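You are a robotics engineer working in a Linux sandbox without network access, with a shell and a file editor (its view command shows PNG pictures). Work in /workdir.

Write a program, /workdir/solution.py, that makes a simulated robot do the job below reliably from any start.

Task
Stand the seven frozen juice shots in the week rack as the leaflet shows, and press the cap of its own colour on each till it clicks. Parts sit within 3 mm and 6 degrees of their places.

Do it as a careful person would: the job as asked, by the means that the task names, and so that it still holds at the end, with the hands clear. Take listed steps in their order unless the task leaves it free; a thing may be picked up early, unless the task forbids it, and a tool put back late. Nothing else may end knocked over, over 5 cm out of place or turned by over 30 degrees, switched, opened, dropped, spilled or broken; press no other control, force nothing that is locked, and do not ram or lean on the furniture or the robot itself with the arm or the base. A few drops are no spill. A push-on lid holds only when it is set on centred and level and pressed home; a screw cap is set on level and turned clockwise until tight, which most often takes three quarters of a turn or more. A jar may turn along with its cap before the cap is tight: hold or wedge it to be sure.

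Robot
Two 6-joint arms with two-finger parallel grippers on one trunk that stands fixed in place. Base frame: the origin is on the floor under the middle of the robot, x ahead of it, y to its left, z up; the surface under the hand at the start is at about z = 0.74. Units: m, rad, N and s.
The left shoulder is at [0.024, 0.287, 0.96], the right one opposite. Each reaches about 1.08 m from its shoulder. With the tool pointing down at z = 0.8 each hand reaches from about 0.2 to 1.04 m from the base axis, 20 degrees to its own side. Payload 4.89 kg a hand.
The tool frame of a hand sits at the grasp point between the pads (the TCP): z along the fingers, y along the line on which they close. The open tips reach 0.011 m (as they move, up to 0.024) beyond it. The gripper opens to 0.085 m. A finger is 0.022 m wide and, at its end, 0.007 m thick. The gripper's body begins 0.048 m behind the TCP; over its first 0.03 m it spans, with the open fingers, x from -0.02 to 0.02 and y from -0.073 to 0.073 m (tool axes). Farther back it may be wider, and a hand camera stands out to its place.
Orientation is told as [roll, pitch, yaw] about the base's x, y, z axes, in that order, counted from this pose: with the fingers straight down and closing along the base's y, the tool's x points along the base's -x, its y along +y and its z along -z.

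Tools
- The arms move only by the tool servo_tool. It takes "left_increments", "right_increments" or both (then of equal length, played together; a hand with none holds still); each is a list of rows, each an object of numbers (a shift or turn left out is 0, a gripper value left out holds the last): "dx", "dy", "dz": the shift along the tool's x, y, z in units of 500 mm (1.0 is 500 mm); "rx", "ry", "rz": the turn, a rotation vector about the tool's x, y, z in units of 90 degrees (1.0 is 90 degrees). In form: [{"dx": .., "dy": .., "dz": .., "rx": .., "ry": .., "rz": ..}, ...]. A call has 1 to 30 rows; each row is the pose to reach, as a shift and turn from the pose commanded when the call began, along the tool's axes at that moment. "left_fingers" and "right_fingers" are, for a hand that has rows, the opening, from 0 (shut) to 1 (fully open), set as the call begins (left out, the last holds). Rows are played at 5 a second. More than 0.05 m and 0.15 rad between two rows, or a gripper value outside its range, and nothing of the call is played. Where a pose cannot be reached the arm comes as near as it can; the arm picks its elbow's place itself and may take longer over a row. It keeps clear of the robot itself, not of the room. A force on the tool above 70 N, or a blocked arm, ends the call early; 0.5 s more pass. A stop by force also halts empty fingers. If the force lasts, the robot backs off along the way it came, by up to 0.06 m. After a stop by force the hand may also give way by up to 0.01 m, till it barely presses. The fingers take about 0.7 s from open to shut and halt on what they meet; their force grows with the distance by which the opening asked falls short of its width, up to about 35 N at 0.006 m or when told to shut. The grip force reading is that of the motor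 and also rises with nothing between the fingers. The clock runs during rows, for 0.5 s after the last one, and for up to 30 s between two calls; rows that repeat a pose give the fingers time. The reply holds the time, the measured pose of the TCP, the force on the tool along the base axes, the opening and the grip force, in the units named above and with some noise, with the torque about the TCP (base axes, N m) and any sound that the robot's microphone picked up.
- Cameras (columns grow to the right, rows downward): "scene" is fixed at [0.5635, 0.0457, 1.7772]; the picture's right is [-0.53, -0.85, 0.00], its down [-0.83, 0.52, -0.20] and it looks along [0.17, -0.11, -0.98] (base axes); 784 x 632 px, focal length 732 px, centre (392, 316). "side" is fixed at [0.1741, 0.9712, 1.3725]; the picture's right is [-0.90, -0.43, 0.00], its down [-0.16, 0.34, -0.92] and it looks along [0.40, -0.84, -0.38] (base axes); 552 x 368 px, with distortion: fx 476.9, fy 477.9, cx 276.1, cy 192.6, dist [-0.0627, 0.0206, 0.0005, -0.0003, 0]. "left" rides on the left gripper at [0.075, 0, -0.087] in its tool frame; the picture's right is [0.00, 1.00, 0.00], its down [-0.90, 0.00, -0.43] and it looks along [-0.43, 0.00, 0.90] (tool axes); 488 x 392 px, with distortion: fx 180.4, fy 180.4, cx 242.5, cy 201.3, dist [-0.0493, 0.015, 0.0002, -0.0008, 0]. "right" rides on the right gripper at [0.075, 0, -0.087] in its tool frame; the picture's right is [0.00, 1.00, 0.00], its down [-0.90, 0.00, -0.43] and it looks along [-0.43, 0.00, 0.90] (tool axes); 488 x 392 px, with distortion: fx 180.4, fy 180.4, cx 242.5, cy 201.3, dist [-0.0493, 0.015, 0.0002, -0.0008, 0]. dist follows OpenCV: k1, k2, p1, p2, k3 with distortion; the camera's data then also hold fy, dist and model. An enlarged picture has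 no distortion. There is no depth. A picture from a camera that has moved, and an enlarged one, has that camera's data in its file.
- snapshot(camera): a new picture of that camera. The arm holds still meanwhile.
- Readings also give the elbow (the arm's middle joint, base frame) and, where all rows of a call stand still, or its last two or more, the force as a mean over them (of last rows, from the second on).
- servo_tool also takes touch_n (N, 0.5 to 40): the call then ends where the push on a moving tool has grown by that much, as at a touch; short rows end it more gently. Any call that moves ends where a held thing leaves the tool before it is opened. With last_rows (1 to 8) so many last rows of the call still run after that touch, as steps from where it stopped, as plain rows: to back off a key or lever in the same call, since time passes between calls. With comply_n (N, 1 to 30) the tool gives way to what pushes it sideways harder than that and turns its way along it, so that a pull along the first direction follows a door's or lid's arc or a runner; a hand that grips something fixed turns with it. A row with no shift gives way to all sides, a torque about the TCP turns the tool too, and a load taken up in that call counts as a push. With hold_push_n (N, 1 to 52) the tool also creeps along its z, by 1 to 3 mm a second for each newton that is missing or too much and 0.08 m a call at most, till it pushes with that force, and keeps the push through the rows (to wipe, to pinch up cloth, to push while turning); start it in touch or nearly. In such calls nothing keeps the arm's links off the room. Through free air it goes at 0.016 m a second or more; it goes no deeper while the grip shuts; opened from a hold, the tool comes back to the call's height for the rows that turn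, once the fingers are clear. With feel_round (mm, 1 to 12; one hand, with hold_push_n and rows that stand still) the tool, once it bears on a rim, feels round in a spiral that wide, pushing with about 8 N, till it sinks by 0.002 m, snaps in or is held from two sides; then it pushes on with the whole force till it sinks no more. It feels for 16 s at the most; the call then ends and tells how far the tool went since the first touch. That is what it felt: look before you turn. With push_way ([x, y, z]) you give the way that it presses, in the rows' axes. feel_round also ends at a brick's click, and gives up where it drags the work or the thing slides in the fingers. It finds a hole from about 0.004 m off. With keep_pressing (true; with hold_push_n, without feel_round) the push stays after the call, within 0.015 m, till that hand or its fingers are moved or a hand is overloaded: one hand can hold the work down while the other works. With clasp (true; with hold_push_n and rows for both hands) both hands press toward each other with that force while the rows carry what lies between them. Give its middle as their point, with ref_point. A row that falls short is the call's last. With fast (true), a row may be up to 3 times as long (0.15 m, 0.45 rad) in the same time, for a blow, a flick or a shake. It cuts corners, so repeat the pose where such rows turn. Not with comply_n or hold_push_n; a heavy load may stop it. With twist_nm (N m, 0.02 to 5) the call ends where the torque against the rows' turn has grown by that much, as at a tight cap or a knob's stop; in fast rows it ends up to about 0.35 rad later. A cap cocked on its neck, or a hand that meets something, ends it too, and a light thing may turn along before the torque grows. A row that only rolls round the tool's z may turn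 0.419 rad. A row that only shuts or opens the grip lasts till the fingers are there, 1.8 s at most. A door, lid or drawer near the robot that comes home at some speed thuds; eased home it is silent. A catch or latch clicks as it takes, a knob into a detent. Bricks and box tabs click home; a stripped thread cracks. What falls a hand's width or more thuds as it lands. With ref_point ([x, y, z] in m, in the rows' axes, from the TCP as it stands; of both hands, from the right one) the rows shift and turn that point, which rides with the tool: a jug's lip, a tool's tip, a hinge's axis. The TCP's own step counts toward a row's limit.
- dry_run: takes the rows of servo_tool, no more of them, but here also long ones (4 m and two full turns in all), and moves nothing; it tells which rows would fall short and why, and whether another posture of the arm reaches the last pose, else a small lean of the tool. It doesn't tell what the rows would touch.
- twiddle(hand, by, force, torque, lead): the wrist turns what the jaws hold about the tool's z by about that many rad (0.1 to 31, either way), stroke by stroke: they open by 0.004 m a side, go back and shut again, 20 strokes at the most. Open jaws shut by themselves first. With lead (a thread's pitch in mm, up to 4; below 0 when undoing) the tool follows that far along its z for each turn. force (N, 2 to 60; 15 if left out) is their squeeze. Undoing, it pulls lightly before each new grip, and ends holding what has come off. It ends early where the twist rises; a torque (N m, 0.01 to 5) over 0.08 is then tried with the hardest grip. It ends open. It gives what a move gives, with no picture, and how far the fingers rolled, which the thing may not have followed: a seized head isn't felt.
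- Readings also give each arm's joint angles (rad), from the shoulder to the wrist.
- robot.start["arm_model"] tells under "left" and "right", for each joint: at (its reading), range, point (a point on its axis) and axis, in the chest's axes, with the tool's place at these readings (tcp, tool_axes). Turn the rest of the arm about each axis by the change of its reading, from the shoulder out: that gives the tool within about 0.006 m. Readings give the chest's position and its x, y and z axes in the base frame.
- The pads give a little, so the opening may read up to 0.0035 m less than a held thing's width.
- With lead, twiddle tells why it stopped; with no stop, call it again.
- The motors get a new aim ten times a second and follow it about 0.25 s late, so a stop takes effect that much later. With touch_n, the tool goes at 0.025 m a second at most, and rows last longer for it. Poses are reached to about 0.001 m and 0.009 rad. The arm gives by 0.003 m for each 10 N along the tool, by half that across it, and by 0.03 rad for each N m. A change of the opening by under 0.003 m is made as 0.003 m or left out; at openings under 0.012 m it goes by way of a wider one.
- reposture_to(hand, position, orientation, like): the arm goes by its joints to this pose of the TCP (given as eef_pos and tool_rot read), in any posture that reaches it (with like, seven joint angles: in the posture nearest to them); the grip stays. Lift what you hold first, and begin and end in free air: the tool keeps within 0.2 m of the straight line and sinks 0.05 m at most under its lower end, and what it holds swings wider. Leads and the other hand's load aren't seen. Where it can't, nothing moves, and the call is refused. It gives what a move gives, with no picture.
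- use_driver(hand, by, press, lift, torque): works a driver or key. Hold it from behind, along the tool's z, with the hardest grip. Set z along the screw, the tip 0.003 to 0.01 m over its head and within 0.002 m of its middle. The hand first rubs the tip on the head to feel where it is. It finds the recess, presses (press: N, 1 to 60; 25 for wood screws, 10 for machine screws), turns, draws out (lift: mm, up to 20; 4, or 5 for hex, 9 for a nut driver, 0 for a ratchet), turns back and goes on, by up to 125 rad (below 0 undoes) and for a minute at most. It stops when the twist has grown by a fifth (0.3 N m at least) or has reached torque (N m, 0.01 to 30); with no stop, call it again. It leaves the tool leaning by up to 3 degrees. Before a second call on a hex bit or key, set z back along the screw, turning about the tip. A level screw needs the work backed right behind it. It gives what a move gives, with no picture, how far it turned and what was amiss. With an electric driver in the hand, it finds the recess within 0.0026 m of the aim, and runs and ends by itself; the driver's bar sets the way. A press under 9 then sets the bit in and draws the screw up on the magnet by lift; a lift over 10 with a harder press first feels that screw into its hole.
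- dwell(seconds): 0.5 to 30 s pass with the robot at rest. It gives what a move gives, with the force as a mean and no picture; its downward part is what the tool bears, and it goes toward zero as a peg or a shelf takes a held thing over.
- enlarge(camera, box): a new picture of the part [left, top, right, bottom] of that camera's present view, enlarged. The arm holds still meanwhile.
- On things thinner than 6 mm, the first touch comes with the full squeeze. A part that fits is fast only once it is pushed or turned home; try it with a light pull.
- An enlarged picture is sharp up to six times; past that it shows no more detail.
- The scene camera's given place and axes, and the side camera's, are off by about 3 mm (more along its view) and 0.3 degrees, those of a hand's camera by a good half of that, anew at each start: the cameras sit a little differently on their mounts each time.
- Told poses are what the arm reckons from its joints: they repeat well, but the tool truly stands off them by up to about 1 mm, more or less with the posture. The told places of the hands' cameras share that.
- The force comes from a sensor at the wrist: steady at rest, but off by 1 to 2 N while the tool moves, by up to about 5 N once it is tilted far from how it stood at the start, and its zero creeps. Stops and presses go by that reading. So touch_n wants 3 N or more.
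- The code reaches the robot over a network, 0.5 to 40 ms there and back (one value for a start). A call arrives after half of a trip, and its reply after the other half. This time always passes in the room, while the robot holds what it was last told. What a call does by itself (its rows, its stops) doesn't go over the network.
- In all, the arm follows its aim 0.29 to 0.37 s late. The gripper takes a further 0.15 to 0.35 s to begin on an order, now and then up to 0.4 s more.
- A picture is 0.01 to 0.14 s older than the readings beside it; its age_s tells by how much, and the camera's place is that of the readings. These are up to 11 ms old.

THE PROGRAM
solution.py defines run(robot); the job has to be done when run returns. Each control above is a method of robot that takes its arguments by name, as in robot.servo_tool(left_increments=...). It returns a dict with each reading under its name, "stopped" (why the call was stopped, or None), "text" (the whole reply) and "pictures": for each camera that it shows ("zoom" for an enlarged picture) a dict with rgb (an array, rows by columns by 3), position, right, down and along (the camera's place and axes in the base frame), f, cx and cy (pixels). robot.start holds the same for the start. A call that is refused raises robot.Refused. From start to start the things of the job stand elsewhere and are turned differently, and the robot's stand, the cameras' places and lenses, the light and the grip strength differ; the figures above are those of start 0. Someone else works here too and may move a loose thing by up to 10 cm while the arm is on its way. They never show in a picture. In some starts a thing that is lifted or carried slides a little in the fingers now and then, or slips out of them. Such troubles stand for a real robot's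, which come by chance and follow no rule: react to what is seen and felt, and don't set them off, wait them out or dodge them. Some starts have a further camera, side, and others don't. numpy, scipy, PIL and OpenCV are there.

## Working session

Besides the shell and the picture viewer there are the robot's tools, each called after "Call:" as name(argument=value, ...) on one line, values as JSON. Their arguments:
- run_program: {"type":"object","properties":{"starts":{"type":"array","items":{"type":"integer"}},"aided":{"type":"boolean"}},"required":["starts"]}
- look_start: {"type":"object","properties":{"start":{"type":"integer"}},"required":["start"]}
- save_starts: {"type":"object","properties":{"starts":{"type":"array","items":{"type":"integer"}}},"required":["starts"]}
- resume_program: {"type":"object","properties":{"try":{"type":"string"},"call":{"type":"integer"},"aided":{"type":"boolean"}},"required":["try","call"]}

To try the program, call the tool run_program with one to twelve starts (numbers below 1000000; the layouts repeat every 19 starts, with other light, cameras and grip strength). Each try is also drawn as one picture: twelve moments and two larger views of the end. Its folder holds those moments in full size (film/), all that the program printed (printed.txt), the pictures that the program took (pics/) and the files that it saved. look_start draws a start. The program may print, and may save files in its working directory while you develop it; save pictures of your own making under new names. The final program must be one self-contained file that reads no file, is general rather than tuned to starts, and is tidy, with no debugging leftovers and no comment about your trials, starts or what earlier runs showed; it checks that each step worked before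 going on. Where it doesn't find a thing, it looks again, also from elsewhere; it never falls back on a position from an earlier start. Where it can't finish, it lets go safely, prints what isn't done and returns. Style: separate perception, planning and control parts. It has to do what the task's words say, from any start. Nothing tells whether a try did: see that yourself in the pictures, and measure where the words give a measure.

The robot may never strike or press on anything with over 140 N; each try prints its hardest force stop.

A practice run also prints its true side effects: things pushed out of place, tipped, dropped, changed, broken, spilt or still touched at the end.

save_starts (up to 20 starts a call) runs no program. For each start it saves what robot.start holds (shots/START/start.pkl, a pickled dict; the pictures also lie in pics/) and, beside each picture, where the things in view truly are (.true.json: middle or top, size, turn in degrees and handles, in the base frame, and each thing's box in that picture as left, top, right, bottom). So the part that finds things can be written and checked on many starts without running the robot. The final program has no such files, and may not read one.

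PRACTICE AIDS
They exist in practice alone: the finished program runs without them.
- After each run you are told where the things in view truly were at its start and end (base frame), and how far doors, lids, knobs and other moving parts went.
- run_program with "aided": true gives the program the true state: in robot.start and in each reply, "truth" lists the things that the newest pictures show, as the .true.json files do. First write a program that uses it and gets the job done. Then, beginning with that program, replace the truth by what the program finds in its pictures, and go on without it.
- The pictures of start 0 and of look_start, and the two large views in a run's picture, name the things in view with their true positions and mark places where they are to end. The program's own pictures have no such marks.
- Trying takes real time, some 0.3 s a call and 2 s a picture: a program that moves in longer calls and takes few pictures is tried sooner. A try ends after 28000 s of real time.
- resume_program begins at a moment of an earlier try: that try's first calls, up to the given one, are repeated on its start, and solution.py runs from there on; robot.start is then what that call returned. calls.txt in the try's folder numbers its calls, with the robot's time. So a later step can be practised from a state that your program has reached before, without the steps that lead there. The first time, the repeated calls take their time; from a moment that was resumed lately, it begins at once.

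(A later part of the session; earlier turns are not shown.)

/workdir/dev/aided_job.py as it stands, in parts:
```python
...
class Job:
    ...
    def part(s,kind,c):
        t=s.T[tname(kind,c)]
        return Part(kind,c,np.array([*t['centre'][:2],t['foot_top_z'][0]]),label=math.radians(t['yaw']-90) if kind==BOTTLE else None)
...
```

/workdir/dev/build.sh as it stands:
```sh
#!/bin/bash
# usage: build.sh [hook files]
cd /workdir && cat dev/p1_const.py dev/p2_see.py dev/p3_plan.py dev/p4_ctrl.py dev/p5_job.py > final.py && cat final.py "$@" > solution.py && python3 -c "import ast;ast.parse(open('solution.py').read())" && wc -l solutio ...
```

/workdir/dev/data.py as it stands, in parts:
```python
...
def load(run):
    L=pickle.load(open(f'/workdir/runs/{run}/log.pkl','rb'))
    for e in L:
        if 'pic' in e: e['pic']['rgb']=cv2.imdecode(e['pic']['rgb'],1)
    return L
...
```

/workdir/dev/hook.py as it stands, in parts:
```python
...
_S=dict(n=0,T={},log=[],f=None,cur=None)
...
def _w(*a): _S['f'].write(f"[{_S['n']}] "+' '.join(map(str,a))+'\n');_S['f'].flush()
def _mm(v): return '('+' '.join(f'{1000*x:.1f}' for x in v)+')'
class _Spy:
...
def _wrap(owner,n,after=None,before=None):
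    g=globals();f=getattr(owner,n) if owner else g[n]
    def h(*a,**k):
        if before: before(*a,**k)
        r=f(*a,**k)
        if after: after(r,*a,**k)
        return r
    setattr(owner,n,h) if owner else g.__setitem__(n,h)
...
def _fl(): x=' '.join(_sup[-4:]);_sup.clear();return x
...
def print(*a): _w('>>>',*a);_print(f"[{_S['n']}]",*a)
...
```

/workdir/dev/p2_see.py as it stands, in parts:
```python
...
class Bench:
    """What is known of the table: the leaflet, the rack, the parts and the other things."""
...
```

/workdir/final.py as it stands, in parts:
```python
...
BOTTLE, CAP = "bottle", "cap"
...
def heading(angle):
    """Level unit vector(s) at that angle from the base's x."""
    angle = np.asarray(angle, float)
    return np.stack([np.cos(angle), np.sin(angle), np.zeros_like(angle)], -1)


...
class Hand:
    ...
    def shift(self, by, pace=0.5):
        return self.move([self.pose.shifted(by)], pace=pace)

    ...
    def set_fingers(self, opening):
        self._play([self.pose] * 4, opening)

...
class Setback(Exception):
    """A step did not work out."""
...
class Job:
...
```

View /workdir/v/hem.png

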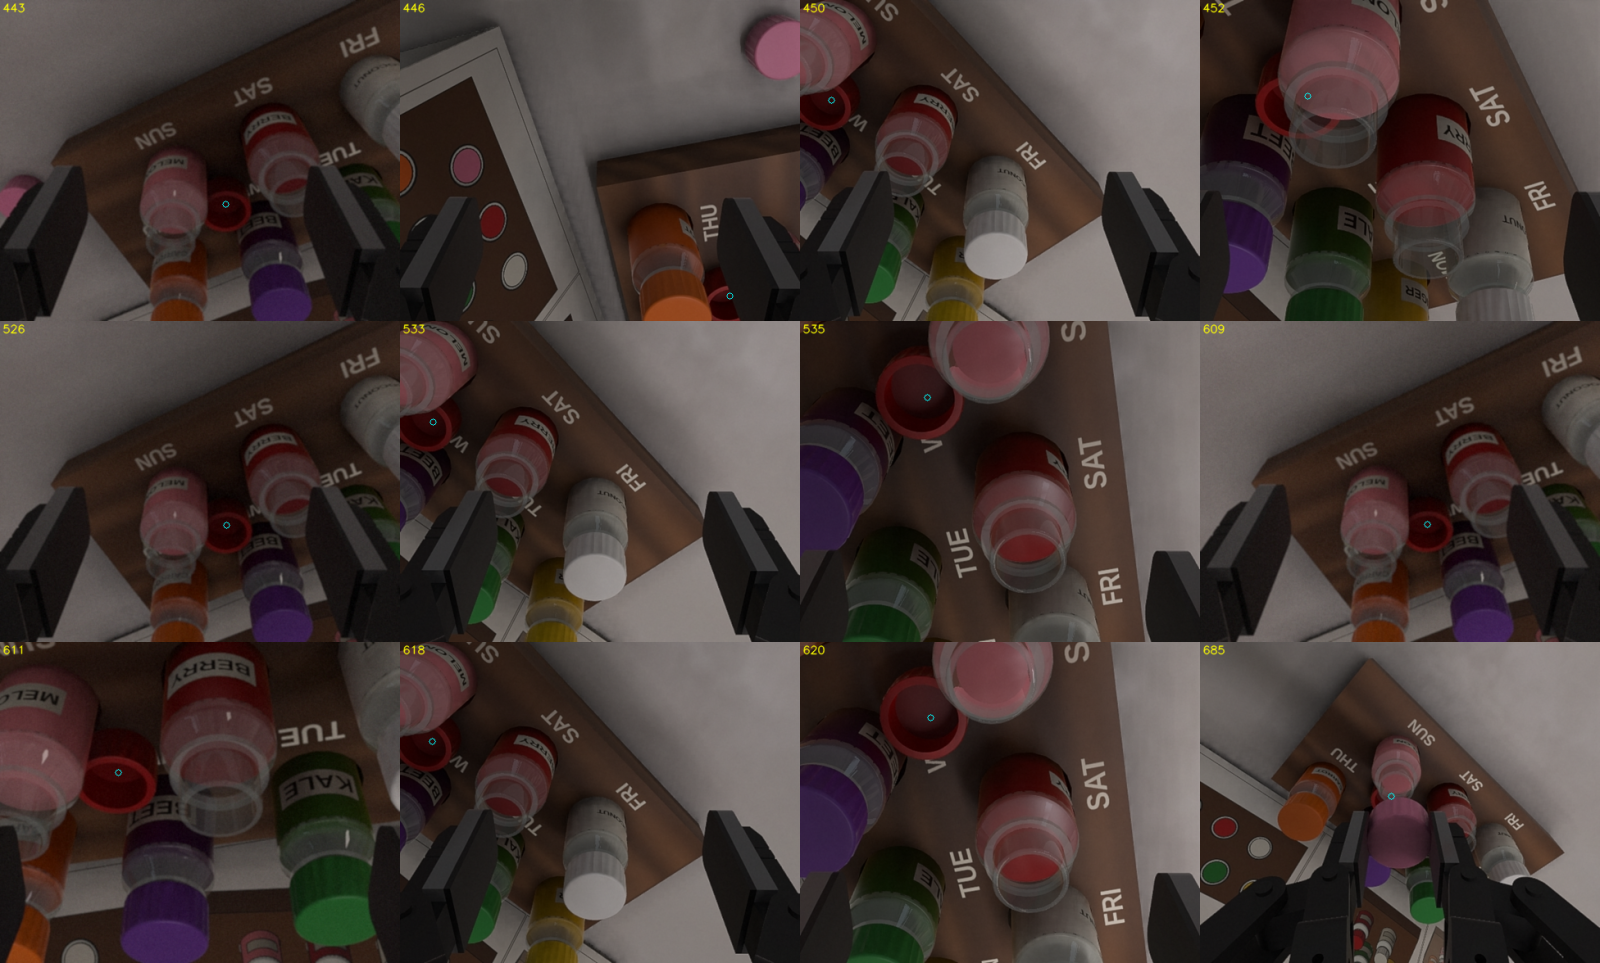

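```bash
cd /workdir; for r in runs/01[0-25]_* runs/014_*; do grep -H -B3 "left the tool" $r/trace.txt | grep -E "left the tool|confirm" | tail -n 6 | grep "left the tool" | sed -e 's/runs.//' -e 's/.trace.txt//' -e 's/the held thing.*now the//' | cut -c1-170; done; grep -c "slipped" runs/01[0-25]_*/trace.txt | tr '\n' ' '; grep -n -B4 "slipped" runs/011_*/trace.txt runs/010_*/trace.txt | cut -c1-200 | grep -v hop | tail -30
```

```text
011_start2:[71]    ! stopped in row 6 (left hand):   [] F [0.3, 0.6, -0.2] [0.8447, 0.2471, 0.9012]
011_start5:[30]    ! stopped in row 11 (left hand):  [] F [-0.6, -0.3, 0.2] [0.6455, -0.0257, 0.9131]
011_start8:[44]    ! stopped in row 5 (right hand):  [] F [0.0, -0.1, -0.5] [0.7043, 0.0693, 0.8922]
015_start100:[244]    ! stopped in row 5 (left hand):   [] F [0.1, -0.1, -0.3] [0.8392, 0.2823, 0.8969]
015_start100:[259]    ! stopped in row 5 (left hand):   [] F [0.5, -0.3, 0.1] [0.8368, 0.2812, 0.902]
015_start101:[216]    ! stopped in row 7 (right hand):  ['heard: thud'] F [1.1, -0.9, -1.2] [0.7442, -0.1033, 0.8978]
015_start102:[231]    ! stopped in row 5 (left hand):   [] F [0.3, -0.3, 0.4] [0.7525, 0.2663, 0.8862]
014_start16:[270]    ! stopped in row 4 (right hand):  ['heard: thud'] F [-0.1, 0.0, 0.0] [0.7518, -0.0882, 0.8965]
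014_start16:[506]    ! stopped in row 6 (right hand):  [] F [-0.9, -0.1, -0.2] [0.7607, -0.2399, 0.8828]
014_start18:[382]    ! stopped in row 6 (left hand):   [] F [-0.2, 0.0, 0.7] [0.6028, 0.226, 0.9101]
runs/010_start0/trace.txt:0 runs/010_start4/trace.txt:0 runs/011_start1/trace.txt:0 runs/011_start10/trace.txt:0 runs/011_start11/trace.txt:0 runs/011_start12/trace.txt:0 runs/011_start15/trace.txt:0 runs/011_start2/trace.txt:1 runs/011_start3/trace.txt:0 runs/011_start5/trace.txt:1 runs/011_start6/trace.txt:0 runs/011_start7/trace.txt:0 runs/011_start8/trace.txt:1 runs/011_start9/trace.txt:0 runs/015_start100/trace.txt:2 runs/015_start101/trace.txt:1 runs/015_start102/trace.txt:1 runs/015_start103/trace.txt:0 runs/015_start104/trace.txt:0 runs/015_start105/trace.txt:0 runs/015_start106/trace.txt:0 runs/015_start107/trace.txt:0 runs/015_start108/trace.txt:0 runs/015_start109/trace.txt:0 runs/015_start110/trace.txt:0 runs/015_start111/trace.txt:0 runs/011_start2/trace.txt-26-[65]   confirm 0.012 standing 0.72 d(0.0 1.7 0.0) err(-0.1 2.5 0.0) lab -0 doubt 2
runs/011_start2/trace.txt-27-[69]   confirm 0.005 standing 0.68 d(-0.4 -0.4 0.0) err(-0.5 2.1 0.0) lab 0 doubt 1
runs/011_start2/trace.txt-28-[71]    ! stopped in row 6 (left hand): the held thing left the tool; the commanded pose is now the  [] F [0.3, 0.6, -0.2] [0.8447, 0.2471, 0.9012]
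runs/011_start2/trace.txt:29:[71] >>> purple bottle: it slipped out of the fingers
--
runs/011_start5/trace.txt-10-[22]   confirm 0.012 standing 0.69 d(-0.9 1.9 0.0) err(-0.7 0.4 0.0) lab 0 doubt 2
runs/011_start5/trace.txt-11-[27]   confirm 0.005 standing 0.66 d(-0.6 -0.2 0.0) err(-1.3 0.2 0.0) lab 0 doubt 2
runs/011_start5/trace.txt-12-[30]    ~~MOVED pink bottle cap [0.663, -0.09, 0.748] -> [0.678, -0.092, 0.748] tilt 0 yaw -127.0 -118.0
runs/011_start5/trace.txt-13-[30]    ! stopped in row 11 (left hand): the held thing left the tool; the commanded pose is now the [] F [-0.6, -0.3, 0.2] [0.6455, -0.0257, 0.9131]
runs/011_start5/trace.txt:14:[30] >>> yellow bottle: it slipped out of the fingers
--
runs/011_start8/trace.txt-16-[39]   confirm 0.012 standing 0.75 d(0.0 0.2 0.0) err(0.0 0.1 0.0) lab 0 doubt 1
runs/011_start8/trace.txt-17-[42]   confirm 0.005 standing 0.68 d(0.0 0.2 0.0) err(0.0 0.2 0.0) lab 0 doubt 1
runs/011_start8/trace.txt-18-[44]    ! stopped in row 5 (right hand): the held thing left the tool; the commanded pose is now the [] F [0.0, -0.1, -0.5] [0.7043, 0.0693, 0.8922]
runs/011_start8/trace.txt:19:[44] >>> green bottle: it slipped out of the fingersgrep: runs/012_start9/trace.txt: No such file or directory
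```

```bash
cd /workdir; cat > dev/h_chaos2.py <<'E'


_K=dict(over=0,seat=set(),drag=set(),drop=set())
def _mode(s): return int(abs(s.robot.start['left_eef_pos'][0])*1e4)%2
def _rng(s): return _S.setdefault('rng',np.random.default_rng(int(abs(s.robot.start['left_eef_pos'][0])*1e4)+_SEED))
_ov=Job.overview
def _over(s):
    v=_ov(s);_K['over']+=1;_K['mode']=_mode(s)
    if _K['over']==1: print('MODE',_mode(s))
    if _mode(s)==0 and _K['over']<=2:
        v.rgb=cv2.GaussianBlur(v.rgb,None,12);v._smooth=v.rgb
    return v
Job.overview=_over
_fs=Bench.find_seat
def _fs2(s,v,h):
    if _K['mode']==0 and h.colour in('green','red') and h.key not in _K['seat']:
        _K['seat'].add(h.key);return None
    return _fs(s,v,h)
Bench.find_seat=_fs2
_ps=plan_seating
def plan_seating(room,reaches,part,seat,turn):
    if _K['mode']==0 and part.kind==CAP and part.colour in('yellow','orange','white') and part.key not in _K['drag']:
        _K['drag'].add(part.key);return None
    return _ps(room,reaches,part,seat,turn)
_st=Job.seat
def _seat2(s,hand,held):
    if _mode(s)==1 and held.key not in _K['drop']:
        _K['drop'].add(held.key);rng=_rng(s)
        if rng.random()<0.3:
            hand.shift(rng.uniform(0.015,0.06)*heading(np.pi+rng.uniform(-1.5,1.5)))
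            hand.set_fingers(hand.opening+0.008);hand.set_fingers(0.0);_S['cur']=None
            raise Setback('chaos')
    return _st(s,hand,held)
Job.seat=_seat2
_wrap(Job,'make_room',None,lambda s,p:_w(' make_room'))
_wrap(Job,'put_back',None,lambda s,*a:_w(' put_back'))
_wrap(Job,'touch_top',lambda r,s,*a:_w(' touch_top',r[0].tcp,r[1]))
_wrap(Job,'set_down',lambda r,s,h,held,p:_w('  set_down dz',_mm(h.tcp-p.tcp)))
_wrap(Bench,'orient',lambda r,s,v,p:(p.lying or not r.upright) and _w('   orient',np.round(r.axis,2),_fl()))
_SEED=0
E
dev/build.sh dev/hook.py dev/h_chaos2.py; python3 - <<'E'
import pickle
for i in range(19,59):
    s=pickle.load(open(f'/workdir/shots/{i}/start.pkl','rb'));print(i,int(abs(s['left_eef_pos'][0])*1e4)%2,end='; ')
E
```

```text
2135 solution.py
19 1; 20 0; 21 0; 22 0; 23 1; 24 1; 25 0; 26 1; 27 1; 28 0; 29 1; 30 1; 31 0; 32 0; 33 0; 34 0; 35 1; 36 0; 37 0; 38 1; 39 1; 40 1; 41 1; 42 1; 43 0; 44 0; 45 0; 46 0; 47 0; 48 1; 49 0; 50 1; 51 1; 52 0; 53 0; 54 0; 55 0; 56 1; 57 1; 58 0; 
```

Call:
run_program(starts=[20,21,22,36,19,23,35,56], aided=true)

```text
start 20: the program ran to its end; ended at 1024 s after 479 calls; force stops 0; side effects: none; picture: runs/016_start20/film.png
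truly, at the start (base frame, m): week rack middle [0.831, 0.026, 0.755], turned -87.0 degrees; ginger shot bottle middle [0.787, 0.245, 0.781], turned 43.0 degrees; kale shot bottle middle [0.682, 0.211, 0.781], turned 16.0 degrees; beet shot bottle middle [0.684, 0.063, 0.781], turned 137.0 degrees; carrot shot bottle middle [0.695, -0.165, 0.781], turned -163.0 degrees; coconut shot bottle middle [0.612, 0.016, 0.781], turned 61.0 degrees; berry shot bottle middle [0.886, 0.266, 0.781], turned 88.0 degrees; melon shot bottle middle [0.514, 0.155, 0.781], turned 121.0 degrees; yellow bottle cap middle [0.74, -0.232, 0.748], turned 59.0 degrees; green bottle cap middle [0.578, -0.048, 0.748], turned -1.0 degrees; purple bottle cap middle [0.725, -0.008, 0.748], turned -109.0 degrees; orange bottle cap middle [0.866, -0.201, 0.748], turned -18.0 degrees; white bottle cap middle [0.589, -0.203, 0.748], turned -99.0 degrees; red bottle cap middle [0.624, -0.118, 0.748], turned 39.0 degrees; pink bottle cap middle [0.809, -0.182, 0.748], turned 139.0 degrees; pulp cup middle [0.79, 0.368, 0.793], turned -90.0 degrees
truly, at the end (base frame, m): week rack middle [0.831, 0.026, 0.755], turned -87.0 degrees; ginger shot bottle middle [0.861, 0.118, 0.789], turned -87.0 degrees; kale shot bottle middle [0.863, 0.058, 0.789], turned -87.0 degrees; beet shot bottle middle [0.866, -0.002, 0.789], turned -88.0 degrees; carrot shot bottle middle [0.87, -0.061, 0.789], turned -87.0 degrees; coconut shot bottle middle [0.805, 0.085, 0.789], turned -87.0 degrees; berry shot bottle middle [0.806, 0.025, 0.789], turned -88.0 degrees; melon shot bottle middle [0.81, -0.034, 0.789], turned -87.0 degrees; yellow bottle cap middle [0.861, 0.118, 0.825], turned 58.0 degrees; green bottle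 cap middle [0.863, 0.058, 0.825], turned -20.0 degrees; purple bottle cap middle [0.866, -0.002, 0.825], turned -108.0 degrees; orange bottle cap middle [0.87, -0.061, 0.825], turned -18.0 degrees; white bottle cap middle [0.805, 0.085, 0.825], turned -99.0 degrees; red bottle cap middle [0.806, 0.025, 0.825], turned 39.0 degrees; pink bottle cap middle [0.81, -0.034, 0.825], turned 140.0 degrees; hopper middle [0.665, 0.44, 0.766], turned -90.0 degrees
[5] MODE 0
[52] green bottle: its seat is not where it was
[185] green cap: its seat is not where it was
[313] red bottle: its seat is not where it was
[426] red cap: its seat is not where it was
[479] All seven shots stand in the rack with their caps on.
[479] final 0.4/0/36 1.4/0/36 1.5/-1/36 1.2/0/36 1.2/0/36 1.1/-1/36 1.2/0/36

start 21: the program ran to its end; ended at 966 s after 431 calls; force stops 0; side effects: none; picture: runs/016_start21/film.png
truly, at the start (base frame, m): week rack middle [0.825, -0.004, 0.755], turned -84.0 degrees; ginger shot bottle middle [0.931, 0.293, 0.781], turned 133.0 degrees; kale shot bottle middle [0.692, 0.219, 0.781], turned 170.0 degrees; beet shot bottle middle [0.843, 0.243, 0.781], turned -175.0 degrees; carrot shot bottle middle [0.53, 0.094, 0.781], turned 146.0 degrees; coconut shot bottle middle [0.606, 0.114, 0.781], turned -146.0 degrees; berry shot bottle middle [0.592, 0.183, 0.781], turned -63.0 degrees; melon shot bottle middle [0.696, -0.043, 0.781], turned -82.0 degrees; yellow bottle cap middle [0.824, -0.332, 0.748], turned 168.0 degrees; green bottle cap middle [0.57, -0.081, 0.748], turned -166.0 degrees; purple bottle cap middle [0.701, 0.083, 0.748], turned 159.0 degrees; orange bottle cap middle [0.852, -0.19, 0.748], turned -137.0 degrees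; white bottle cap middle [0.567, -0.242, 0.748], turned 34.0 degrees; red bottle cap middle [0.713, -0.258, 0.748], turned 156.0 degrees; pink bottle cap middle [0.772, -0.19, 0.748], turned 32.0 degrees; hopper middle [0.665, 0.44, 0.766], turned -90.0 degrees
truly, at the end (base frame, m): week rack middle [0.825, -0.005, 0.755], turned -84.0 degrees; ginger shot bottle middle [0.851, 0.087, 0.789], turned -85.0 degrees; kale shot bottle middle [0.857, 0.028, 0.789], turned -85.0 degrees; beet shot bottle middle [0.864, -0.03, 0.789], turned -84.0 degrees; carrot shot bottle middle [0.869, -0.091, 0.789], turned -85.0 degrees; coconut shot bottle middle [0.795, 0.052, 0.789], turned -83.0 degrees; berry shot bottle middle [0.802, -0.006, 0.789], turned -85.0 degrees; melon shot bottle middle [0.808, -0.067, 0.789], turned -84.0 degrees; yellow bottle cap middle [0.851, 0.087, 0.825], turned 168.0 degrees; green bottle cap middle [0.857, 0.028, 0.825], turned -166.0 degrees; purple bottle cap middle [0.864, -0.03, 0.825], turned 160.0 degrees; orange bottle cap middle [0.869, -0.091, 0.825], turned -136.0 degrees; white bottle cap middle [0.795, 0.052, 0.825], turned 34.0 degrees; red bottle cap middle [0.802, -0.006, 0.825], turned 156.0 degrees; pink bottle cap middle [0.808, -0.067, 0.825], turned 31.0 degrees; hopper middle [0.665, 0.44, 0.766], turned -90.0 degrees
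[5] MODE 0
[54] green bottle: its seat is not where it was
[177] green cap: its seat is not where it was
[292] red bottle: its seat is not where it was
[383] red cap: its seat is not where it was
[431] All seven shots stand in the rack with their caps on.
[431] final 1.3/-1/36 0.6/-1/36 1.6/0/36 0.3/-1/36 0.2/1/36 1.7/-1/36 0.6/0/36

start 22: the program ran to its end; ended at 1024 s after 449 calls; force stops 0; side effects: none; picture: runs/016_start22/film.png
truly, at the start (base frame, m): week rack middle [0.868, -0.09, 0.755], turned -87.0 degrees; ginger shot bottle middle [0.718, -0.125, 0.781], turned 76.0 degrees; kale shot bottle middle [0.629, -0.153, 0.781], turned -110.0 degrees; beet shot bottle middle [0.612, 0.162, 0.781], turned 121.0 degrees; carrot shot bottle middle [0.789, 0.129, 0.781], turned 158.0 degrees; coconut shot bottle middle [0.87, 0.161, 0.781], turned 12.0 degrees; berry shot bottle middle [0.952, 0.209, 0.781], turned -67.0 degrees; melon shot bottle middle [0.576, -0.048, 0.781], turned -89.0 degrees; yellow bottle cap middle [0.73, -0.217, 0.748], turned 18.0 degrees; green bottle cap middle [0.744, -0.361, 0.748], turned 123.0 degrees; purple bottle cap middle [0.711, -0.07, 0.748], turned 6.0 degrees; orange bottle cap middle [0.939, -0.367, 0.748], turned 132.0 degrees; white bottle cap middle [0.731, -0.283, 0.748], turned 109.0 degrees; red bottle cap middle [0.84, -0.403, 0.748], turned 164.0 degrees; pink bottle cap middle [0.841, -0.283, 0.748], turned 13.0 degrees; hopper middle [0.715, 0.34, 0.766], turned -90.0 degrees
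truly, at the end (base frame, m): week rack middle [0.868, -0.09, 0.755], turned -87.0 degrees; ginger shot bottle middle [0.899, 0.002, 0.789], turned -87.0 degrees; kale shot bottle middle [0.902, -0.058, 0.789], turned -88.0 degrees; beet shot bottle middle [0.904, -0.119, 0.789], turned -90.0 degrees; carrot shot bottle middle [0.906, -0.178, 0.789], turned -88.0 degrees; coconut shot bottle middle [0.842, -0.032, 0.789], turned -87.0 degrees; berry shot bottle middle [0.845, -0.09, 0.789], turned -87.0 degrees; melon shot bottle middle [0.846, -0.151, 0.789], turned -87.0 degrees; yellow bottle cap middle [0.899, 0.002, 0.825], turned 18.0 degrees; green bottle cap middle [0.902, -0.058, 0.825], turned 139.0 degrees; purple bottle cap middle [0.904, -0.119, 0.825], turned 5.0 degrees; orange bottle cap middle [0.906, -0.178, 0.825], turned 147.0 degrees; white bottle cap middle [0.842, -0.032, 0.825], turned 99.0 degrees; red bottle cap middle [0.845, -0.09, 0.825], turned -176.0 degrees; pink bottle cap middle [0.846, -0.151, 0.825], turned 13.0 degrees; spout stopper middle [0.695, 0.442, 0.752], turned -90.0 degrees
[5] MODE 0
[54] green bottle: its seat is not where it was
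[189] green cap: its seat is not where it was
[306] red bottle: its seat is not where it was
[405] red cap: its seat is not where it was
[449] All seven shots stand in the rack with their caps on.
[449] final 0.8/0/36 0.7/-1/36 1.0/-3/36 1.7/-1/36 1.3/0/36 1.6/0/36 1.2/0/36

start 36: the program ran to its end; ended at 1059 s after 482 calls; force stops 0; side effects: none; picture: runs/016_start36/film.png
truly, at the start (base frame, m): week rack middle [0.81, -0.02, 0.755], turned -90.0 degrees; ginger shot bottle middle [0.805, 0.214, 0.781], turned 93.0 degrees; kale shot bottle middle [0.839, -0.225, 0.781], turned 139.0 degrees; beet shot bottle middle [0.851, 0.155, 0.781], turned 6.0 degrees; carrot shot bottle middle [0.68, 0.207, 0.781], turned -93.0 degrees; coconut shot bottle middle [0.571, 0.047, 0.781], turned -64.0 degrees; berry shot bottle middle [0.718, 0.295, 0.781], turned 76.0 degrees; melon shot bottle middle [0.635, 0.082, 0.781], turned 74.0 degrees; yellow bottle cap middle [0.668, -0.004, 0.748], turned -143.0 degrees; green bottle cap middle [0.601, -0.06, 0.748], turned -161.0 degrees; purple bottle cap middle [0.792, -0.325, 0.748], turned 23.0 degrees; orange bottle cap middle [0.717, -0.194, 0.748], turned -22.0 degrees; white bottle cap middle [0.706, -0.128, 0.748], turned 52.0 degrees; red bottle cap middle [0.698, 0.074, 0.748], turned 71.0 degrees; pink bottle cap middle [0.618, -0.276, 0.748], turned -37.0 degrees; hopper middle [0.665, 0.44, 0.766], turned -90.0 degrees
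truly, at the end (base frame, m): week rack middle [0.81, -0.02, 0.755], turned -90.0 degrees; ginger shot bottle middle [0.846, 0.071, 0.789], turned -90.0 degrees; kale shot bottle middle [0.846, 0.011, 0.789], turned -85.0 degrees; beet shot bottle middle [0.846, -0.049, 0.789], turned -89.0 degrees; carrot shot bottle middle [0.845, -0.109, 0.789], turned -90.0 degrees; coconut shot bottle middle [0.787, 0.04, 0.789], turned -88.0 degrees; berry shot bottle middle [0.787, -0.02, 0.789], turned -92.0 degrees; melon shot bottle middle [0.786, -0.081, 0.789], turned -91.0 degrees; yellow bottle cap middle [0.846, 0.071, 0.825], turned -143.0 degrees; green bottle cap middle [0.846, 0.011, 0.825], turned -161.0 degrees; purple bottle cap middle [0.846, -0.049, 0.825], turned 23.0 degrees; orange bottle cap middle [0.845, -0.109, 0.825], turned -22.0 degrees; white bottle cap middle [0.787, 0.04, 0.825], turned 33.0 degrees; red bottle cap middle [0.787, -0.02, 0.825], turned 70.0 degrees; pink bottle cap middle [0.786, -0.081, 0.825], turned -37.0 degrees; hopper middle [0.665, 0.44, 0.766], turned -90.0 degrees
[5] MODE 0
[59] green bottle: its seat is not where it was
[187] green cap: its seat is not where it was
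[333] red bottle: its seat is not where it was
[388] white cap: the finger tips did not meet it
[430] red cap: its seat is not where it was
[482] All seven shots stand in the rack with their caps on.
[482] final 1.4/0/36 1.4/5/36 1.4/1/36 1.0/0/36 1.0/2/36 1.0/-2/36 1.0/-1/36

start 19: the program ran to its end; ended at 1641 s after 729 calls; force stops 0; side effects: none; picture: runs/016_start19/film.png
truly, at the start (base frame, m): week rack middle [0.853, -0.083, 0.755], turned -86.0 degrees; ginger shot bottle middle [0.871, 0.202, 0.781], turned -126.0 degrees; kale shot bottle middle [0.556, 0.098, 0.781], turned -90.0 degrees; beet shot bottle middle [0.809, 0.238, 0.781], turned 179.0 degrees; carrot shot bottle middle [0.697, -0.068, 0.781], turned 145.0 degrees; coconut shot bottle middle [0.744, 0.137, 0.781], turned 68.0 degrees; berry shot bottle middle [0.666, -0.004, 0.781], turned -162.0 degrees; melon shot bottle middle [0.918, 0.114, 0.781], turned -171.0 degrees; yellow bottle cap middle [0.819, -0.267, 0.748], turned 35.0 degrees; green bottle cap middle [0.612, -0.176, 0.748], turned 57.0 degrees; purple bottle cap middle [0.733, -0.259, 0.748], turned -4.0 degrees; orange bottle cap middle [0.898, -0.272, 0.748], turned -6.0 degrees; white bottle cap middle [0.538, -0.17, 0.748], turned 129.0 degrees; red bottle cap middle [0.871, -0.327, 0.748], turned -95.0 degrees; pink bottle cap middle [0.733, -0.163, 0.748], turned -74.0 degrees; hopper middle [0.715, 0.39, 0.766], turned -90.0 degrees
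truly, at the end (base frame, m): week rack middle [0.854, -0.083, 0.755], turned -86.0 degrees; ginger shot bottle middle [0.882, 0.009, 0.789], turned -85.0 degrees; kale shot bottle middle [0.887, -0.049, 0.789], turned -82.0 degrees; beet shot bottle middle [0.891, -0.111, 0.789], turned -85.0 degrees; carrot shot bottle middle [0.894, -0.169, 0.789], turned -86.0 degrees; coconut shot bottle middle [0.825, -0.024, 0.789], turned -86.0 degrees; berry shot bottle middle [0.858, -0.081, 0.788], turned -90.0 degrees; melon shot bottle middle [0.701, -0.019, 0.781], turned -87.0 degrees; yellow bottle cap middle [0.882, 0.009, 0.825], turned 35.0 degrees; green bottle cap middle [0.888, -0.049, 0.825], turned 59.0 degrees; purple bottle cap middle [0.891, -0.111, 0.825], turned -2.0 degrees; orange bottle cap middle [0.894, -0.169, 0.825], turned -6.0 degrees; white bottle cap middle [0.825, -0.024, 0.825], turned 129.0 degrees; red bottle cap middle [0.871, -0.327, 0.748], turned -95.0 degrees; pink bottle cap middle [0.733, -0.163, 0.748], turned -74.0 degrees; hopper middle [0.715, 0.39, 0.766], turned -90.0 degrees
[5] MODE 1
[36] yellow bottle: its label does not face the front
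[76] green bottle: it slipped out of the fingers
[288] red bottle: it slipped out of the fingers
[315] red bottle: it is not where it should be
[330] red bottle: it is not where it should be
[360] pink bottle: it was not found
[379] red bottle: its seat is not where it was
[434] red bottle: it does not go in
[453] red bottle: its seat is not where it was
[481] pink bottle: there is no room for the finger tips
[507] pink bottle: something is in the way of setting it down
[521] pink bottle: it is not where it should be
[536] pink bottle: it is not where it should be
[555] red bottle: its seat is not where it was
[575] red bottle: its seat is not where it was
[593] red bottle: its seat is not where it was
[642] pink bottle: something is in the way of setting it down
[670] pink bottle: something is in the way of setting it down
[684] pink bottle: it is not where it should be
[701] pink bottle: it is not where it should be
[729] Not in place: red bottle, pink bottle, red cap, pink cap.
[729] final 0.7/1/36 1.6/4/36 0.5/1/36 1.8/0/36 1.2/0/36 28.2/-4/-40 183.1/-1/-33

start 23: the program ran to its end; ended at 1451 s after 618 calls; force stops 0; side effects: none; picture: runs/016_start23/film.png
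truly, at the start (base frame, m): week rack middle [0.843, 0.012, 0.755], turned -91.0 degrees; ginger shot bottle middle [0.645, 0.122, 0.781], turned 122.0 degrees; kale shot bottle middle [0.7, -0.074, 0.781], turned 110.0 degrees; beet shot bottle middle [0.729, 0.001, 0.781], turned 12.0 degrees; carrot shot bottle middle [0.886, 0.26, 0.781], turned 118.0 degrees; coconut shot bottle middle [0.729, 0.069, 0.781], turned -179.0 degrees; berry shot bottle middle [0.586, 0.252, 0.781], turned 56.0 degrees; melon shot bottle middle [0.98, 0.158, 0.781], turned -18.0 degrees; yellow bottle cap middle [0.84, -0.199, 0.748], turned 107.0 degrees; green bottle cap middle [0.609, -0.119, 0.748], turned 116.0 degrees; purple bottle cap middle [0.81, 0.226, 0.748], turned -78.0 degrees; orange bottle cap middle [0.887, -0.394, 0.748], turned 55.0 degrees; white bottle cap middle [0.698, -0.167, 0.748], turned -51.0 degrees; red bottle cap middle [0.734, -0.236, 0.748], turned 135.0 degrees; pink bottle cap middle [0.73, -0.382, 0.748], turned -46.0 degrees; hopper middle [0.715, 0.44, 0.766], turned -90.0 degrees
truly, at the end (base frame, m): week rack middle [0.843, 0.012, 0.755], turned -91.0 degrees; ginger shot bottle middle [0.879, 0.101, 0.789], turned -91.0 degrees; kale shot bottle middle [0.878, 0.042, 0.789], turned -89.0 degrees; beet shot bottle middle [0.877, -0.019, 0.789], turned -91.0 degrees; carrot shot bottle middle [0.878, -0.077, 0.789], turned -91.0 degrees; coconut shot bottle middle [0.819, 0.072, 0.789], turned -88.0 degrees; berry shot bottle middle [0.82, 0.013, 0.789], turned -90.0 degrees; melon shot bottle middle [0.819, -0.047, 0.789], turned -90.0 degrees; yellow bottle cap middle [0.879, 0.101, 0.825], turned -167.0 degrees; green bottle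 cap middle [0.878, 0.042, 0.825], turned 119.0 degrees; purple bottle cap middle [0.877, -0.019, 0.825], turned -77.0 degrees; orange bottle cap middle [0.878, -0.077, 0.825], turned 120.0 degrees; white bottle cap middle [0.819, 0.072, 0.825], turned 15.0 degrees; red bottle cap middle [0.82, 0.013, 0.825], turned 135.0 degrees; pink bottle cap middle [0.819, -0.047, 0.825], turned -6.0 degrees; hopper middle [0.715, 0.44, 0.766], turned -90.0 degrees
[5] MODE 1
[25] yellow bottle: it slipped out of the fingers
[70] green bottle: it slipped out of the fingers
[190] yellow cap: it is not where it should be
[207] yellow cap: it slipped out of the fingers
[266] green cap: it slipped out of the fingers
[307] purple cap: it slipped out of the fingers
[373] white bottle: it slipped out of the fingers
[496] white cap: it slipped out of the fingers
[509] white cap: it is not where it should be
[518] white cap: it is not where it should be
[618] All seven shots stand in the rack with their caps on.
[618] final 0.7/0/36 0.8/2/36 0.6/0/36 2.2/0/36 1.1/3/36 1.2/1/36 1.2/1/36

start 35: the program ran to its end; ended at 1526 s after 668 calls; force stops 0; side effects: none; picture: runs/016_start35/film.png
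truly, at the start (base frame, m): week rack middle [0.832, -0.016, 0.755], turned -92.0 degrees; ginger shot bottle middle [0.638, 0.039, 0.781], turned 73.0 degrees; kale shot bottle middle [0.49, 0.187, 0.781], turned 101.0 degrees; beet shot bottle middle [0.777, 0.145, 0.781], turned 94.0 degrees; carrot shot bottle middle [0.557, 0.035, 0.781], turned -26.0 degrees; coconut shot bottle middle [0.846, 0.207, 0.781], turned 105.0 degrees; berry shot bottle middle [0.947, 0.247, 0.781], turned -49.0 degrees; melon shot bottle middle [0.631, 0.182, 0.781], turned 158.0 degrees; yellow bottle cap middle [0.857, -0.183, 0.748], turned 29.0 degrees; green bottle cap middle [0.68, -0.23, 0.748], turned 48.0 degrees; purple bottle cap middle [0.599, -0.329, 0.748], turned 28.0 degrees; orange bottle cap middle [0.665, -0.134, 0.748], turned -159.0 degrees; white bottle cap middle [0.611, -0.213, 0.748], turned 13.0 degrees; red bottle cap middle [0.733, -0.085, 0.748], turned -89.0 degrees; pink bottle cap middle [0.783, -0.188, 0.748], turned -160.0 degrees; hopper middle [0.665, 0.44, 0.766], turned -90.0 degrees
truly, at the end (base frame, m): week rack middle [0.831, -0.015, 0.755], turned -92.0 degrees; ginger shot bottle middle [0.869, 0.073, 0.789], turned -91.0 degrees; kale shot bottle middle [0.866, 0.013, 0.789], turned -93.0 degrees; beet shot bottle middle [0.886, -0.039, 0.788], turned -106.0 degrees; carrot shot bottle middle [0.863, -0.107, 0.789], turned -91.0 degrees; coconut shot bottle middle [0.809, 0.045, 0.789], turned -91.0 degrees; berry shot bottle middle [0.808, -0.015, 0.789], turned -93.0 degrees; melon shot bottle middle [0.805, -0.073, 0.789], turned -92.0 degrees; yellow bottle cap middle [0.869, 0.073, 0.825], turned 18.0 degrees; green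 bottle cap middle [0.866, 0.013, 0.825], turned 56.0 degrees; purple bottle cap middle [0.599, -0.329, 0.748], turned 28.0 degrees; orange bottle cap middle [0.863, -0.107, 0.825], turned -159.0 degrees; white bottle cap middle [0.809, 0.045, 0.825], turned 13.0 degrees; red bottle cap middle [0.185, 0.099, 0.054], turned 87.0 degrees; pink bottle cap middle [0.805, -0.073, 0.825], turned -165.0 degrees; hopper middle [0.665, 0.44, 0.766], turned -90.0 degrees
[5] MODE 1
[30] yellow bottle: it slipped out of the fingers
[38] yellow bottle: it was moved
[59] yellow bottle: something is in the way of setting it down
[133] purple bottle: it slipped out of the fingers
[162] purple bottle: it was moved
[179] purple bottle: it was moved
[194] orange bottle: it slipped out of the fingers
[270] purple bottle: it was not found
[298] purple bottle: it was not found
[338] green cap: it slipped out of the fingers
[358] green cap: it was not found
[391] green cap: the finger tips did not meet it
[459] red bottle: it slipped out of the fingers
[550] red cap: it slipped out of the fingers
[580] red cap: it was not found
[606] red cap: there is no room for the finger tips
[637] red cap: it was not found
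[665] red cap: it was not found
[668] Not in place: purple bottle, purple cap, red cap.
[668] final 0.7/1/36 1.3/-1/36 22.3/-14/-40 0.8/1/36 0.8/1/36 1.3/-1/-735 1.1/0/36

start 56: the program ran to its end; ended at 966 s after 465 calls; force stops 0; side effects: none; picture: runs/016_start56/film.png
truly, at the start (base frame, m): week rack middle [0.783, -0.02, 0.755], turned -93.0 degrees; ginger shot bottle middle [0.45, 0.055, 0.781], turned -12.0 degrees; kale shot bottle middle [0.617, -0.25, 0.781], turned 17.0 degrees; beet shot bottle middle [0.937, 0.244, 0.781], turned 104.0 degrees; carrot shot bottle middle [0.689, 0.274, 0.781], turned -96.0 degrees; coconut shot bottle middle [0.576, 0.159, 0.781], turned 89.0 degrees; berry shot bottle middle [0.797, 0.201, 0.781], turned 165.0 degrees; melon shot bottle middle [0.587, 0.29, 0.781], turned 125.0 degrees; yellow bottle cap middle [0.725, -0.354, 0.748], turned -141.0 degrees; green bottle cap middle [0.688, -0.202, 0.748], turned 38.0 degrees; purple bottle cap middle [0.612, 0.044, 0.748], turned 19.0 degrees; orange bottle cap middle [0.501, -0.017, 0.748], turned -175.0 degrees; white bottle cap middle [0.501, -0.216, 0.748], turned 0.0 degrees; red bottle cap middle [0.665, -0.073, 0.748], turned 167.0 degrees; pink bottle cap middle [0.763, -0.246, 0.748], turned -77.0 degrees; hopper middle [0.615, 0.44, 0.766], turned -90.0 degrees
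truly, at the end (base frame, m): week rack middle [0.783, -0.02, 0.755], turned -94.0 degrees; ginger shot bottle middle [0.825, 0.066, 0.789], turned -94.0 degrees; kale shot bottle middle [0.82, 0.006, 0.789], turned -95.0 degrees; beet shot bottle middle [0.815, -0.053, 0.789], turned -94.0 degrees; carrot shot bottle middle [0.81, -0.113, 0.789], turned -94.0 degrees; coconut shot bottle middle [0.764, 0.041, 0.789], turned -94.0 degrees; berry shot bottle middle [0.759, -0.019, 0.789], turned -96.0 degrees; melon shot bottle middle [0.754, -0.077, 0.789], turned -93.0 degrees; yellow bottle cap middle [0.825, 0.066, 0.825], turned -126.0 degrees; green bottle cap middle [0.82, 0.006, 0.825], turned 38.0 degrees; purple bottle cap middle [0.815, -0.053, 0.825], turned 19.0 degrees; orange bottle cap middle [0.81, -0.113, 0.825], turned -176.0 degrees; white bottle cap middle [0.764, 0.041, 0.825], turned 0.0 degrees; red bottle cap middle [0.759, -0.019, 0.825], turned 167.0 degrees; pink bottle cap middle [0.186, -0.007, 0.054], turned -117.0 degrees; hopper middle [0.615, 0.44, 0.766], turned -90.0 degrees
[5] MODE 1
[96] purple bottle: it slipped out of the fingers
[380] pink cap: it slipped out of the fingers
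[407] pink cap: it was not found
[435] pink cap: it was not found
[463] pink cap: it was not found
[465] Not in place: pink cap.
[465] final 1.6/0/36 1.5/-1/36 1.0/0/36 1.8/0/36 0.9/0/36 0.7/-2/36 1.5/1/-735
```

```bash
cd /workdir; awk -F'[][]' '$2>=286 && $2<=540' runs/016_start19/trace.txt | sed -e 's/standing/st/g' -e 's/lying/ly/g' | cut -c1-165 | grep -v "orient" | head -120
```

```text
[288] >>> red bottle: it slipped out of the fingers
[290]   survey OFF red bottleerr(60.5 194.5 -6.0) TILT90
[290] red bottle t=593
[292]   recognise red bottle 0.055  AXIS [-1.   -0.02 -0.  ] err(-25.7 0.6 0.5) TILT90
[294]   confirm 0.005 ly 0.54 d(-2.0 -0.2 0.0) err(-27.7 2.4 0.5) TILT90
[294]  make_room
[297]  touch_top [ 0.8291 -0.0788  0.8279] 0.8292802782663135
[302]   survey OFF red bottleerr(60.5 194.5 -6.0) TILT90
[302] red bottle t=632
[305]   recognise red bottle 0.055  AXIS [-1.    0.02  0.  ] err(-25.7 0.4 0.5) TILT90
[307]   confirm 0.005 ly 0.56 d(-1.8 2.4 0.0) err(-27.5 2.2 0.5) TILT90
[307]  hop right tilt 48>-42 yaw -0>-15 cost 3.5 seat False
[310]   confirm 0.012 ly 0.46 d(0.5 3.1 0.0) err(-26.8 0.2 0.5) TILT90
[315]   confirm 0.005 ly 0.21 NONE
[315] >>> red bottle: it is not where it should be
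[318]   survey OFF red bottleerr(60.5 194.5 -6.0) TILT90
[318] red bottle t=671
[320]   recognise red bottle 0.055  AXIS [-1.   -0.02 -0.  ] err(-24.9 -0.5 0.5) TILT90
[322]   confirm 0.005 ly 0.56 d(-2.6 -0.7 0.0) err(-27.5 -0.9 0.5) TILT90
[322]  hop left tilt 48>-42 yaw 1>35 cost 3.3 seat False
[325]   confirm 0.012 ly 0.39 d(0.0 -8.0 0.0) err(-27.2 -3.2 0.5) TILT90
[330]   confirm 0.005 ly 0.26 NONE
[330] >>> red bottle: it is not where it should be
[333]   survey OFF red bottleerr(60.5 194.5 -6.0) TILT90
[333] pink bottle t=704
[335]   recognise pink bottle 0.055 st 0.31 ly 0.30 NONE
[337]   recognise pink bottle 0.055 st 0.43 ly 0.45 st 0.35 ly 0.40 NONE
[340]   recognise pink bottle 0.055 st 0.38 ly 0.34 NONE
[342]   recognise pink bottle 0.055 st 0.43 ly 0.50 st 0.49 ly 0.57 NONE
[344]   recognise pink bottle 0.055 st 0.25 ly 0.27 NONE
[346]   recognise pink bottle 0.055 st 0.31 ly 0.33 NONE
[348]   recognise pink bottle 0.055 st 0.30 ly 0.31 NONE
[351]   recognise pink bottle 0.055 st 0.47 ly 0.50 st 0.49 ly 0.59 err(-55.2 -202.3 30.0) lab 44 doubt 2
[353]   confirm 0.005 st 0.35 NONE
[356]   recognise pink bottle 0.055 st 0.39 ly 0.46 NONE
[358]   recognise pink bottle 0.028 st 0.33 ly 0.52 NONE
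[360]   recognise pink bottle 0.028 st 0.32 ly 0.41 NONE
[360] >>> pink bottle: it was not found
[362]   survey OFF red bottleerr(60.5 194.5 -6.0) TILT90 MISSING pink bottle
[362] red bottle t=798
[364]   recognise red bottle 0.02 st 0.60 ly 0.32 err(60.7 195.3 -6.0) TILT90 lab -84 doubt 2
[364]  hop left tilt 18>18 yaw -50>37 cost 0.7 seat True
[366]   confirm 0.012 st 0.53 d(-0.2 0.8 0.0) err(60.5 196.0 -6.0) TILT90 lab -83 doubt 1
[371]   confirm 0.005 st 0.58 d(-0.2 0.2 0.0) err(60.3 196.2 -6.0) TILT90 lab -83 doubt 1
[373]    ~~MOVED melon shot bottle [0.919, 0.114, 0.781] -> [0.919, 0.114, 0.891] tilt 0 yaw -171.0 -171.0
[374]    ~~MOVED melon shot bottle [0.919, 0.114, 0.891] -> [0.831, -0.082, 0.89] tilt 0 yaw -171.0 -85.0
[375]   held held 0.60 rack 0.69 hole 0.51 err(-26.3 -1.5 103.4) TILT90 lab 4 NO SEAT
[375]  put_back
[377]    ~~MOVED melon shot bottle [0.831, -0.083, 0.892] -> [0.92, 0.113, 0.891] tilt 0 yaw -85.0 -171.0
[378]    ~~MOVED melon shot bottle [0.92, 0.113, 0.891] -> [0.919, 0.114, 0.781] tilt 0 yaw -171.0 -171.0
[378]    lower 0.1137 4.0 touch [0.9153 0.1185 0.8029]
[379]   set_down dz (0.0 -0.1 -0.6)
[379] >>> red bottle: its seat is not where it was
[382]   survey OFF red bottleerr(61.1 196.1 -5.1) TILT90 MISSING pink bottle
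[382] red bottle t=835
[384]   recognise red bottle 0.02 st 0.60 ly 0.34 err(61.9 195.4 -6.0) TILT90 lab -83 doubt 2
[384]  hop left tilt 10>10 yaw -75>11 cost 0.3 seat False
[386]   confirm 0.012 st 0.57 d(0.0 0.8 0.0) err(61.9 196.1 -6.0) TILT90 lab -84 doubt 2
[388]   confirm 0.005 st 0.52 d(-0.4 0.0 0.0) err(61.5 196.1 -6.0) TILT90 lab -83 doubt 1
[390]    ~~MOVED melon shot bottle [0.919, 0.113, 0.781] -> [0.919, 0.113, 0.89] tilt 0 yaw -171.0 -171.0
[391]    ~~MOVED melon shot bottle [0.919, 0.113, 0.89] -> [0.761, 0.12, 0.89] tilt 0 yaw -171.0 -85.0
[392]    ~~MOVED melon shot bottle [0.761, 0.12, 0.89] -> [0.761, 0.12, 0.781] tilt 0 yaw -85.0 -85.0
[392]    lower 0.1150 4.0 touch [0.7573 0.1197 0.8037]
[393]   set_down dz (-0.3 0.2 0.8)
[396]   survey OFF red bottleerr(-97.0 201.0 -6.0) TILT90 lab 2 MISSING pink bottle
[396] red bottle t=868
[398]   recognise red bottle 0.02 st 0.56 ly 0.31 err(-97.0 202.5 -6.0) TILT90 lab 4 doubt 2
[398]  hop right tilt 0>0 yaw -25>-26 cost 0.8 seat True
[402]   confirm 0.012 st 0.57 d(0.4 -1.1 0.0) err(-96.6 201.4 -6.0) TILT90 lab 4 doubt 2
[405]   confirm 0.005 st 0.60 d(0.0 0.0 0.0) err(-96.6 201.4 -6.0) TILT90 lab 4 doubt 1
[407]    ~~MOVED melon shot bottle [0.761, 0.12, 0.781] -> [0.761, 0.12, 0.891] tilt 0 yaw -85.0 -85.0
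[408]    ~~MOVED melon shot bottle [0.761, 0.12, 0.891] -> [0.83, -0.084, 0.891] tilt 0 yaw -85.0 -87.0
[409]   held held 0.63 rack 0.71 hole 0.62 err(-27.2 -2.8 104.0) TILT90 lab 3 seat err(0.0 0.8) REL(27.3 3.6)
[410]    ~~MOVED melon shot bottle [0.83, -0.084, 0.891] -> [0.828, -0.083, 0.843] tilt 7 yaw -87.0 -84.0
[415]    lower 0.0485 8.0 touch [ 0.8276 -0.0856  0.8574]
[415]   insert False miss (1.0 1.9 -41.3)
[416]    ~~MOVED melon shot bottle [0.826, -0.085, 0.843] -> [0.826, -0.085, 0.903] tilt 10 yaw -83.0 -83.0
[417]   held held 0.47 rack 0.72 hole 0.63 err(-30.1 -5.8 102.9) TILT90 lab 2 seat err(-0.8 0.8) REL(29.3 6.6)
[418]    ~~MOVED melon shot bottle [0.826, -0.085, 0.903] -> [0.827, -0.082, 0.843] tilt 10 yaw -83.0 -83.0
[422]    lower 0.0460 8.0 touch [ 0.8274 -0.0845  0.8572]
[422]   insert False miss (0.3 0.8 -40.7)
[423]    ~~MOVED melon shot bottle [0.826, -0.083, 0.843] -> [0.826, -0.084, 0.904] tilt 10 yaw -83.0 -83.0
[424]   held held 0.45 rack 0.72 hole 0.63 err(-29.0 -4.1 102.6) TILT89 lab 3 seat err(-0.7 1.2) REL(28.3 5.3)
[426]    ~~MOVED melon shot bottle [0.826, -0.084, 0.903] -> [0.826, -0.081, 0.843] tilt 10 yaw -85.0 -85.0
[429]    lower 0.0452 8.0 touch [ 0.8281 -0.0835  0.8575]
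[429]   insert False miss (-0.3 0.4 -40.3)
[430]    ~~MOVED melon shot bottle [0.827, -0.082, 0.843] -> [0.826, -0.083, 0.903] tilt 10 yaw -85.0 -85.0
[430]  put_back
[432]    ~~MOVED melon shot bottle [0.826, -0.083, 0.904] -> [0.758, 0.121, 0.904] tilt 10 yaw -85.0 -82.0
[433]    ~~MOVED melon shot bottle [0.758, 0.121, 0.904] -> [0.758, 0.121, 0.789] tilt 10 yaw -82.0 -82.0
[434]    ~~MOVED melon shot bottle [0.758, 0.121, 0.789] -> [0.765, 0.117, 0.781] tilt 0 yaw -82.0 -78.0
[434]   set_down dz (-0.2 0.2 -5.0)
[434] >>> red bottle: it does not go in
[438]   survey OFF red bottleerr(-97.8 202.3 -6.0) TILT89 MISSING pink bottle
[438] red bottle t=934
[441]   recognise red bottle 0.02 st 0.56 ly 0.31 err(-93.7 200.4 -6.0) TILT89 lab 12 doubt 2
[441]  hop left tilt 10>10 yaw -30>-39 cost 0.9 seat True
[443]   confirm 0.012 st 0.55 d(-0.4 0.0 0.0) err(-94.0 200.4 -6.0) TILT89 lab 13 doubt 1
[445]   confirm 0.005 st 0.58 d(-0.4 0.0 0.0) err(-94.4 200.4 -6.0) TILT89 lab 12 doubt 1
[447]    ~~MOVED melon shot bottle [0.765, 0.118, 0.781] -> [0.765, 0.118, 0.891] tilt 0 yaw -78.0 -78.0
[448]    ~~MOVED melon shot bottle [0.765, 0.118, 0.891] -> [0.829, -0.084, 0.892] tilt 0 yaw -78.0 -87.0
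[449]   held held 0.63 rack 0.67 hole 0.51 err(-30.4 -0.8 105.3) TILT89 lab 4 NO SEAT
[449]  put_back
[451]    ~~MOVED melon shot bottle [0.829, -0.084, 0.892] -> [0.765, 0.118, 0.891] tilt 1 yaw -87.0 -78.0
[452]    ~~MOVED melon shot bottle [0.765, 0.118, 0.891] -> [0.765, 0.118, 0.781] tilt 0 yaw -78.0 -78.0
[452]    lower 0.1154 4.0 touch [0.7623 0.1193 0.8073]
[453]   set_down dz (-0.0 -0.4 0.7)
[453] >>> red bottle: its seat is not where it was
[457]   survey OFF red bottleerr(-94.4 200.9 -6.9) TILT89 MISSING pink bottle
[457] pink bottle t=967
[460]   recognise pink bottle 0.055 st 0.34 ly 0.51 NONE
[462]   recognise pink bottle 0.055 st 0.35 ly 0.33 NONE
[464]   recognise pink bottle 0.055 st 0.44 ly 0.42 st 0.37 ly 0.50 NONE
[466]   recognise pink bottle 0.055 st 0.34 ly 0.31 NONE
[468]   recognise pink bottle 0.055 st 0.43 ly 0.52 st 0.50 ly 0.55 NONE
[470]   recognise pink bottle 0.055 st 0.27 ly 0.30 NONE
[472]   recognise pink bottle 0.055 st 0.30 ly 0.35 NONE
[474]   recognise pink bottle 0.055 st 0.32 ly 0.36 NONE
[479]   recognise pink bottle 0.055  AXIS [0.39 0.92 0.  ] err(119.5 -203.2 6.5)
[481]   confirm 0.005 ly 0.44 d(-5.6 6.0 0.0) err(118.9 -199.8 6.5)
```

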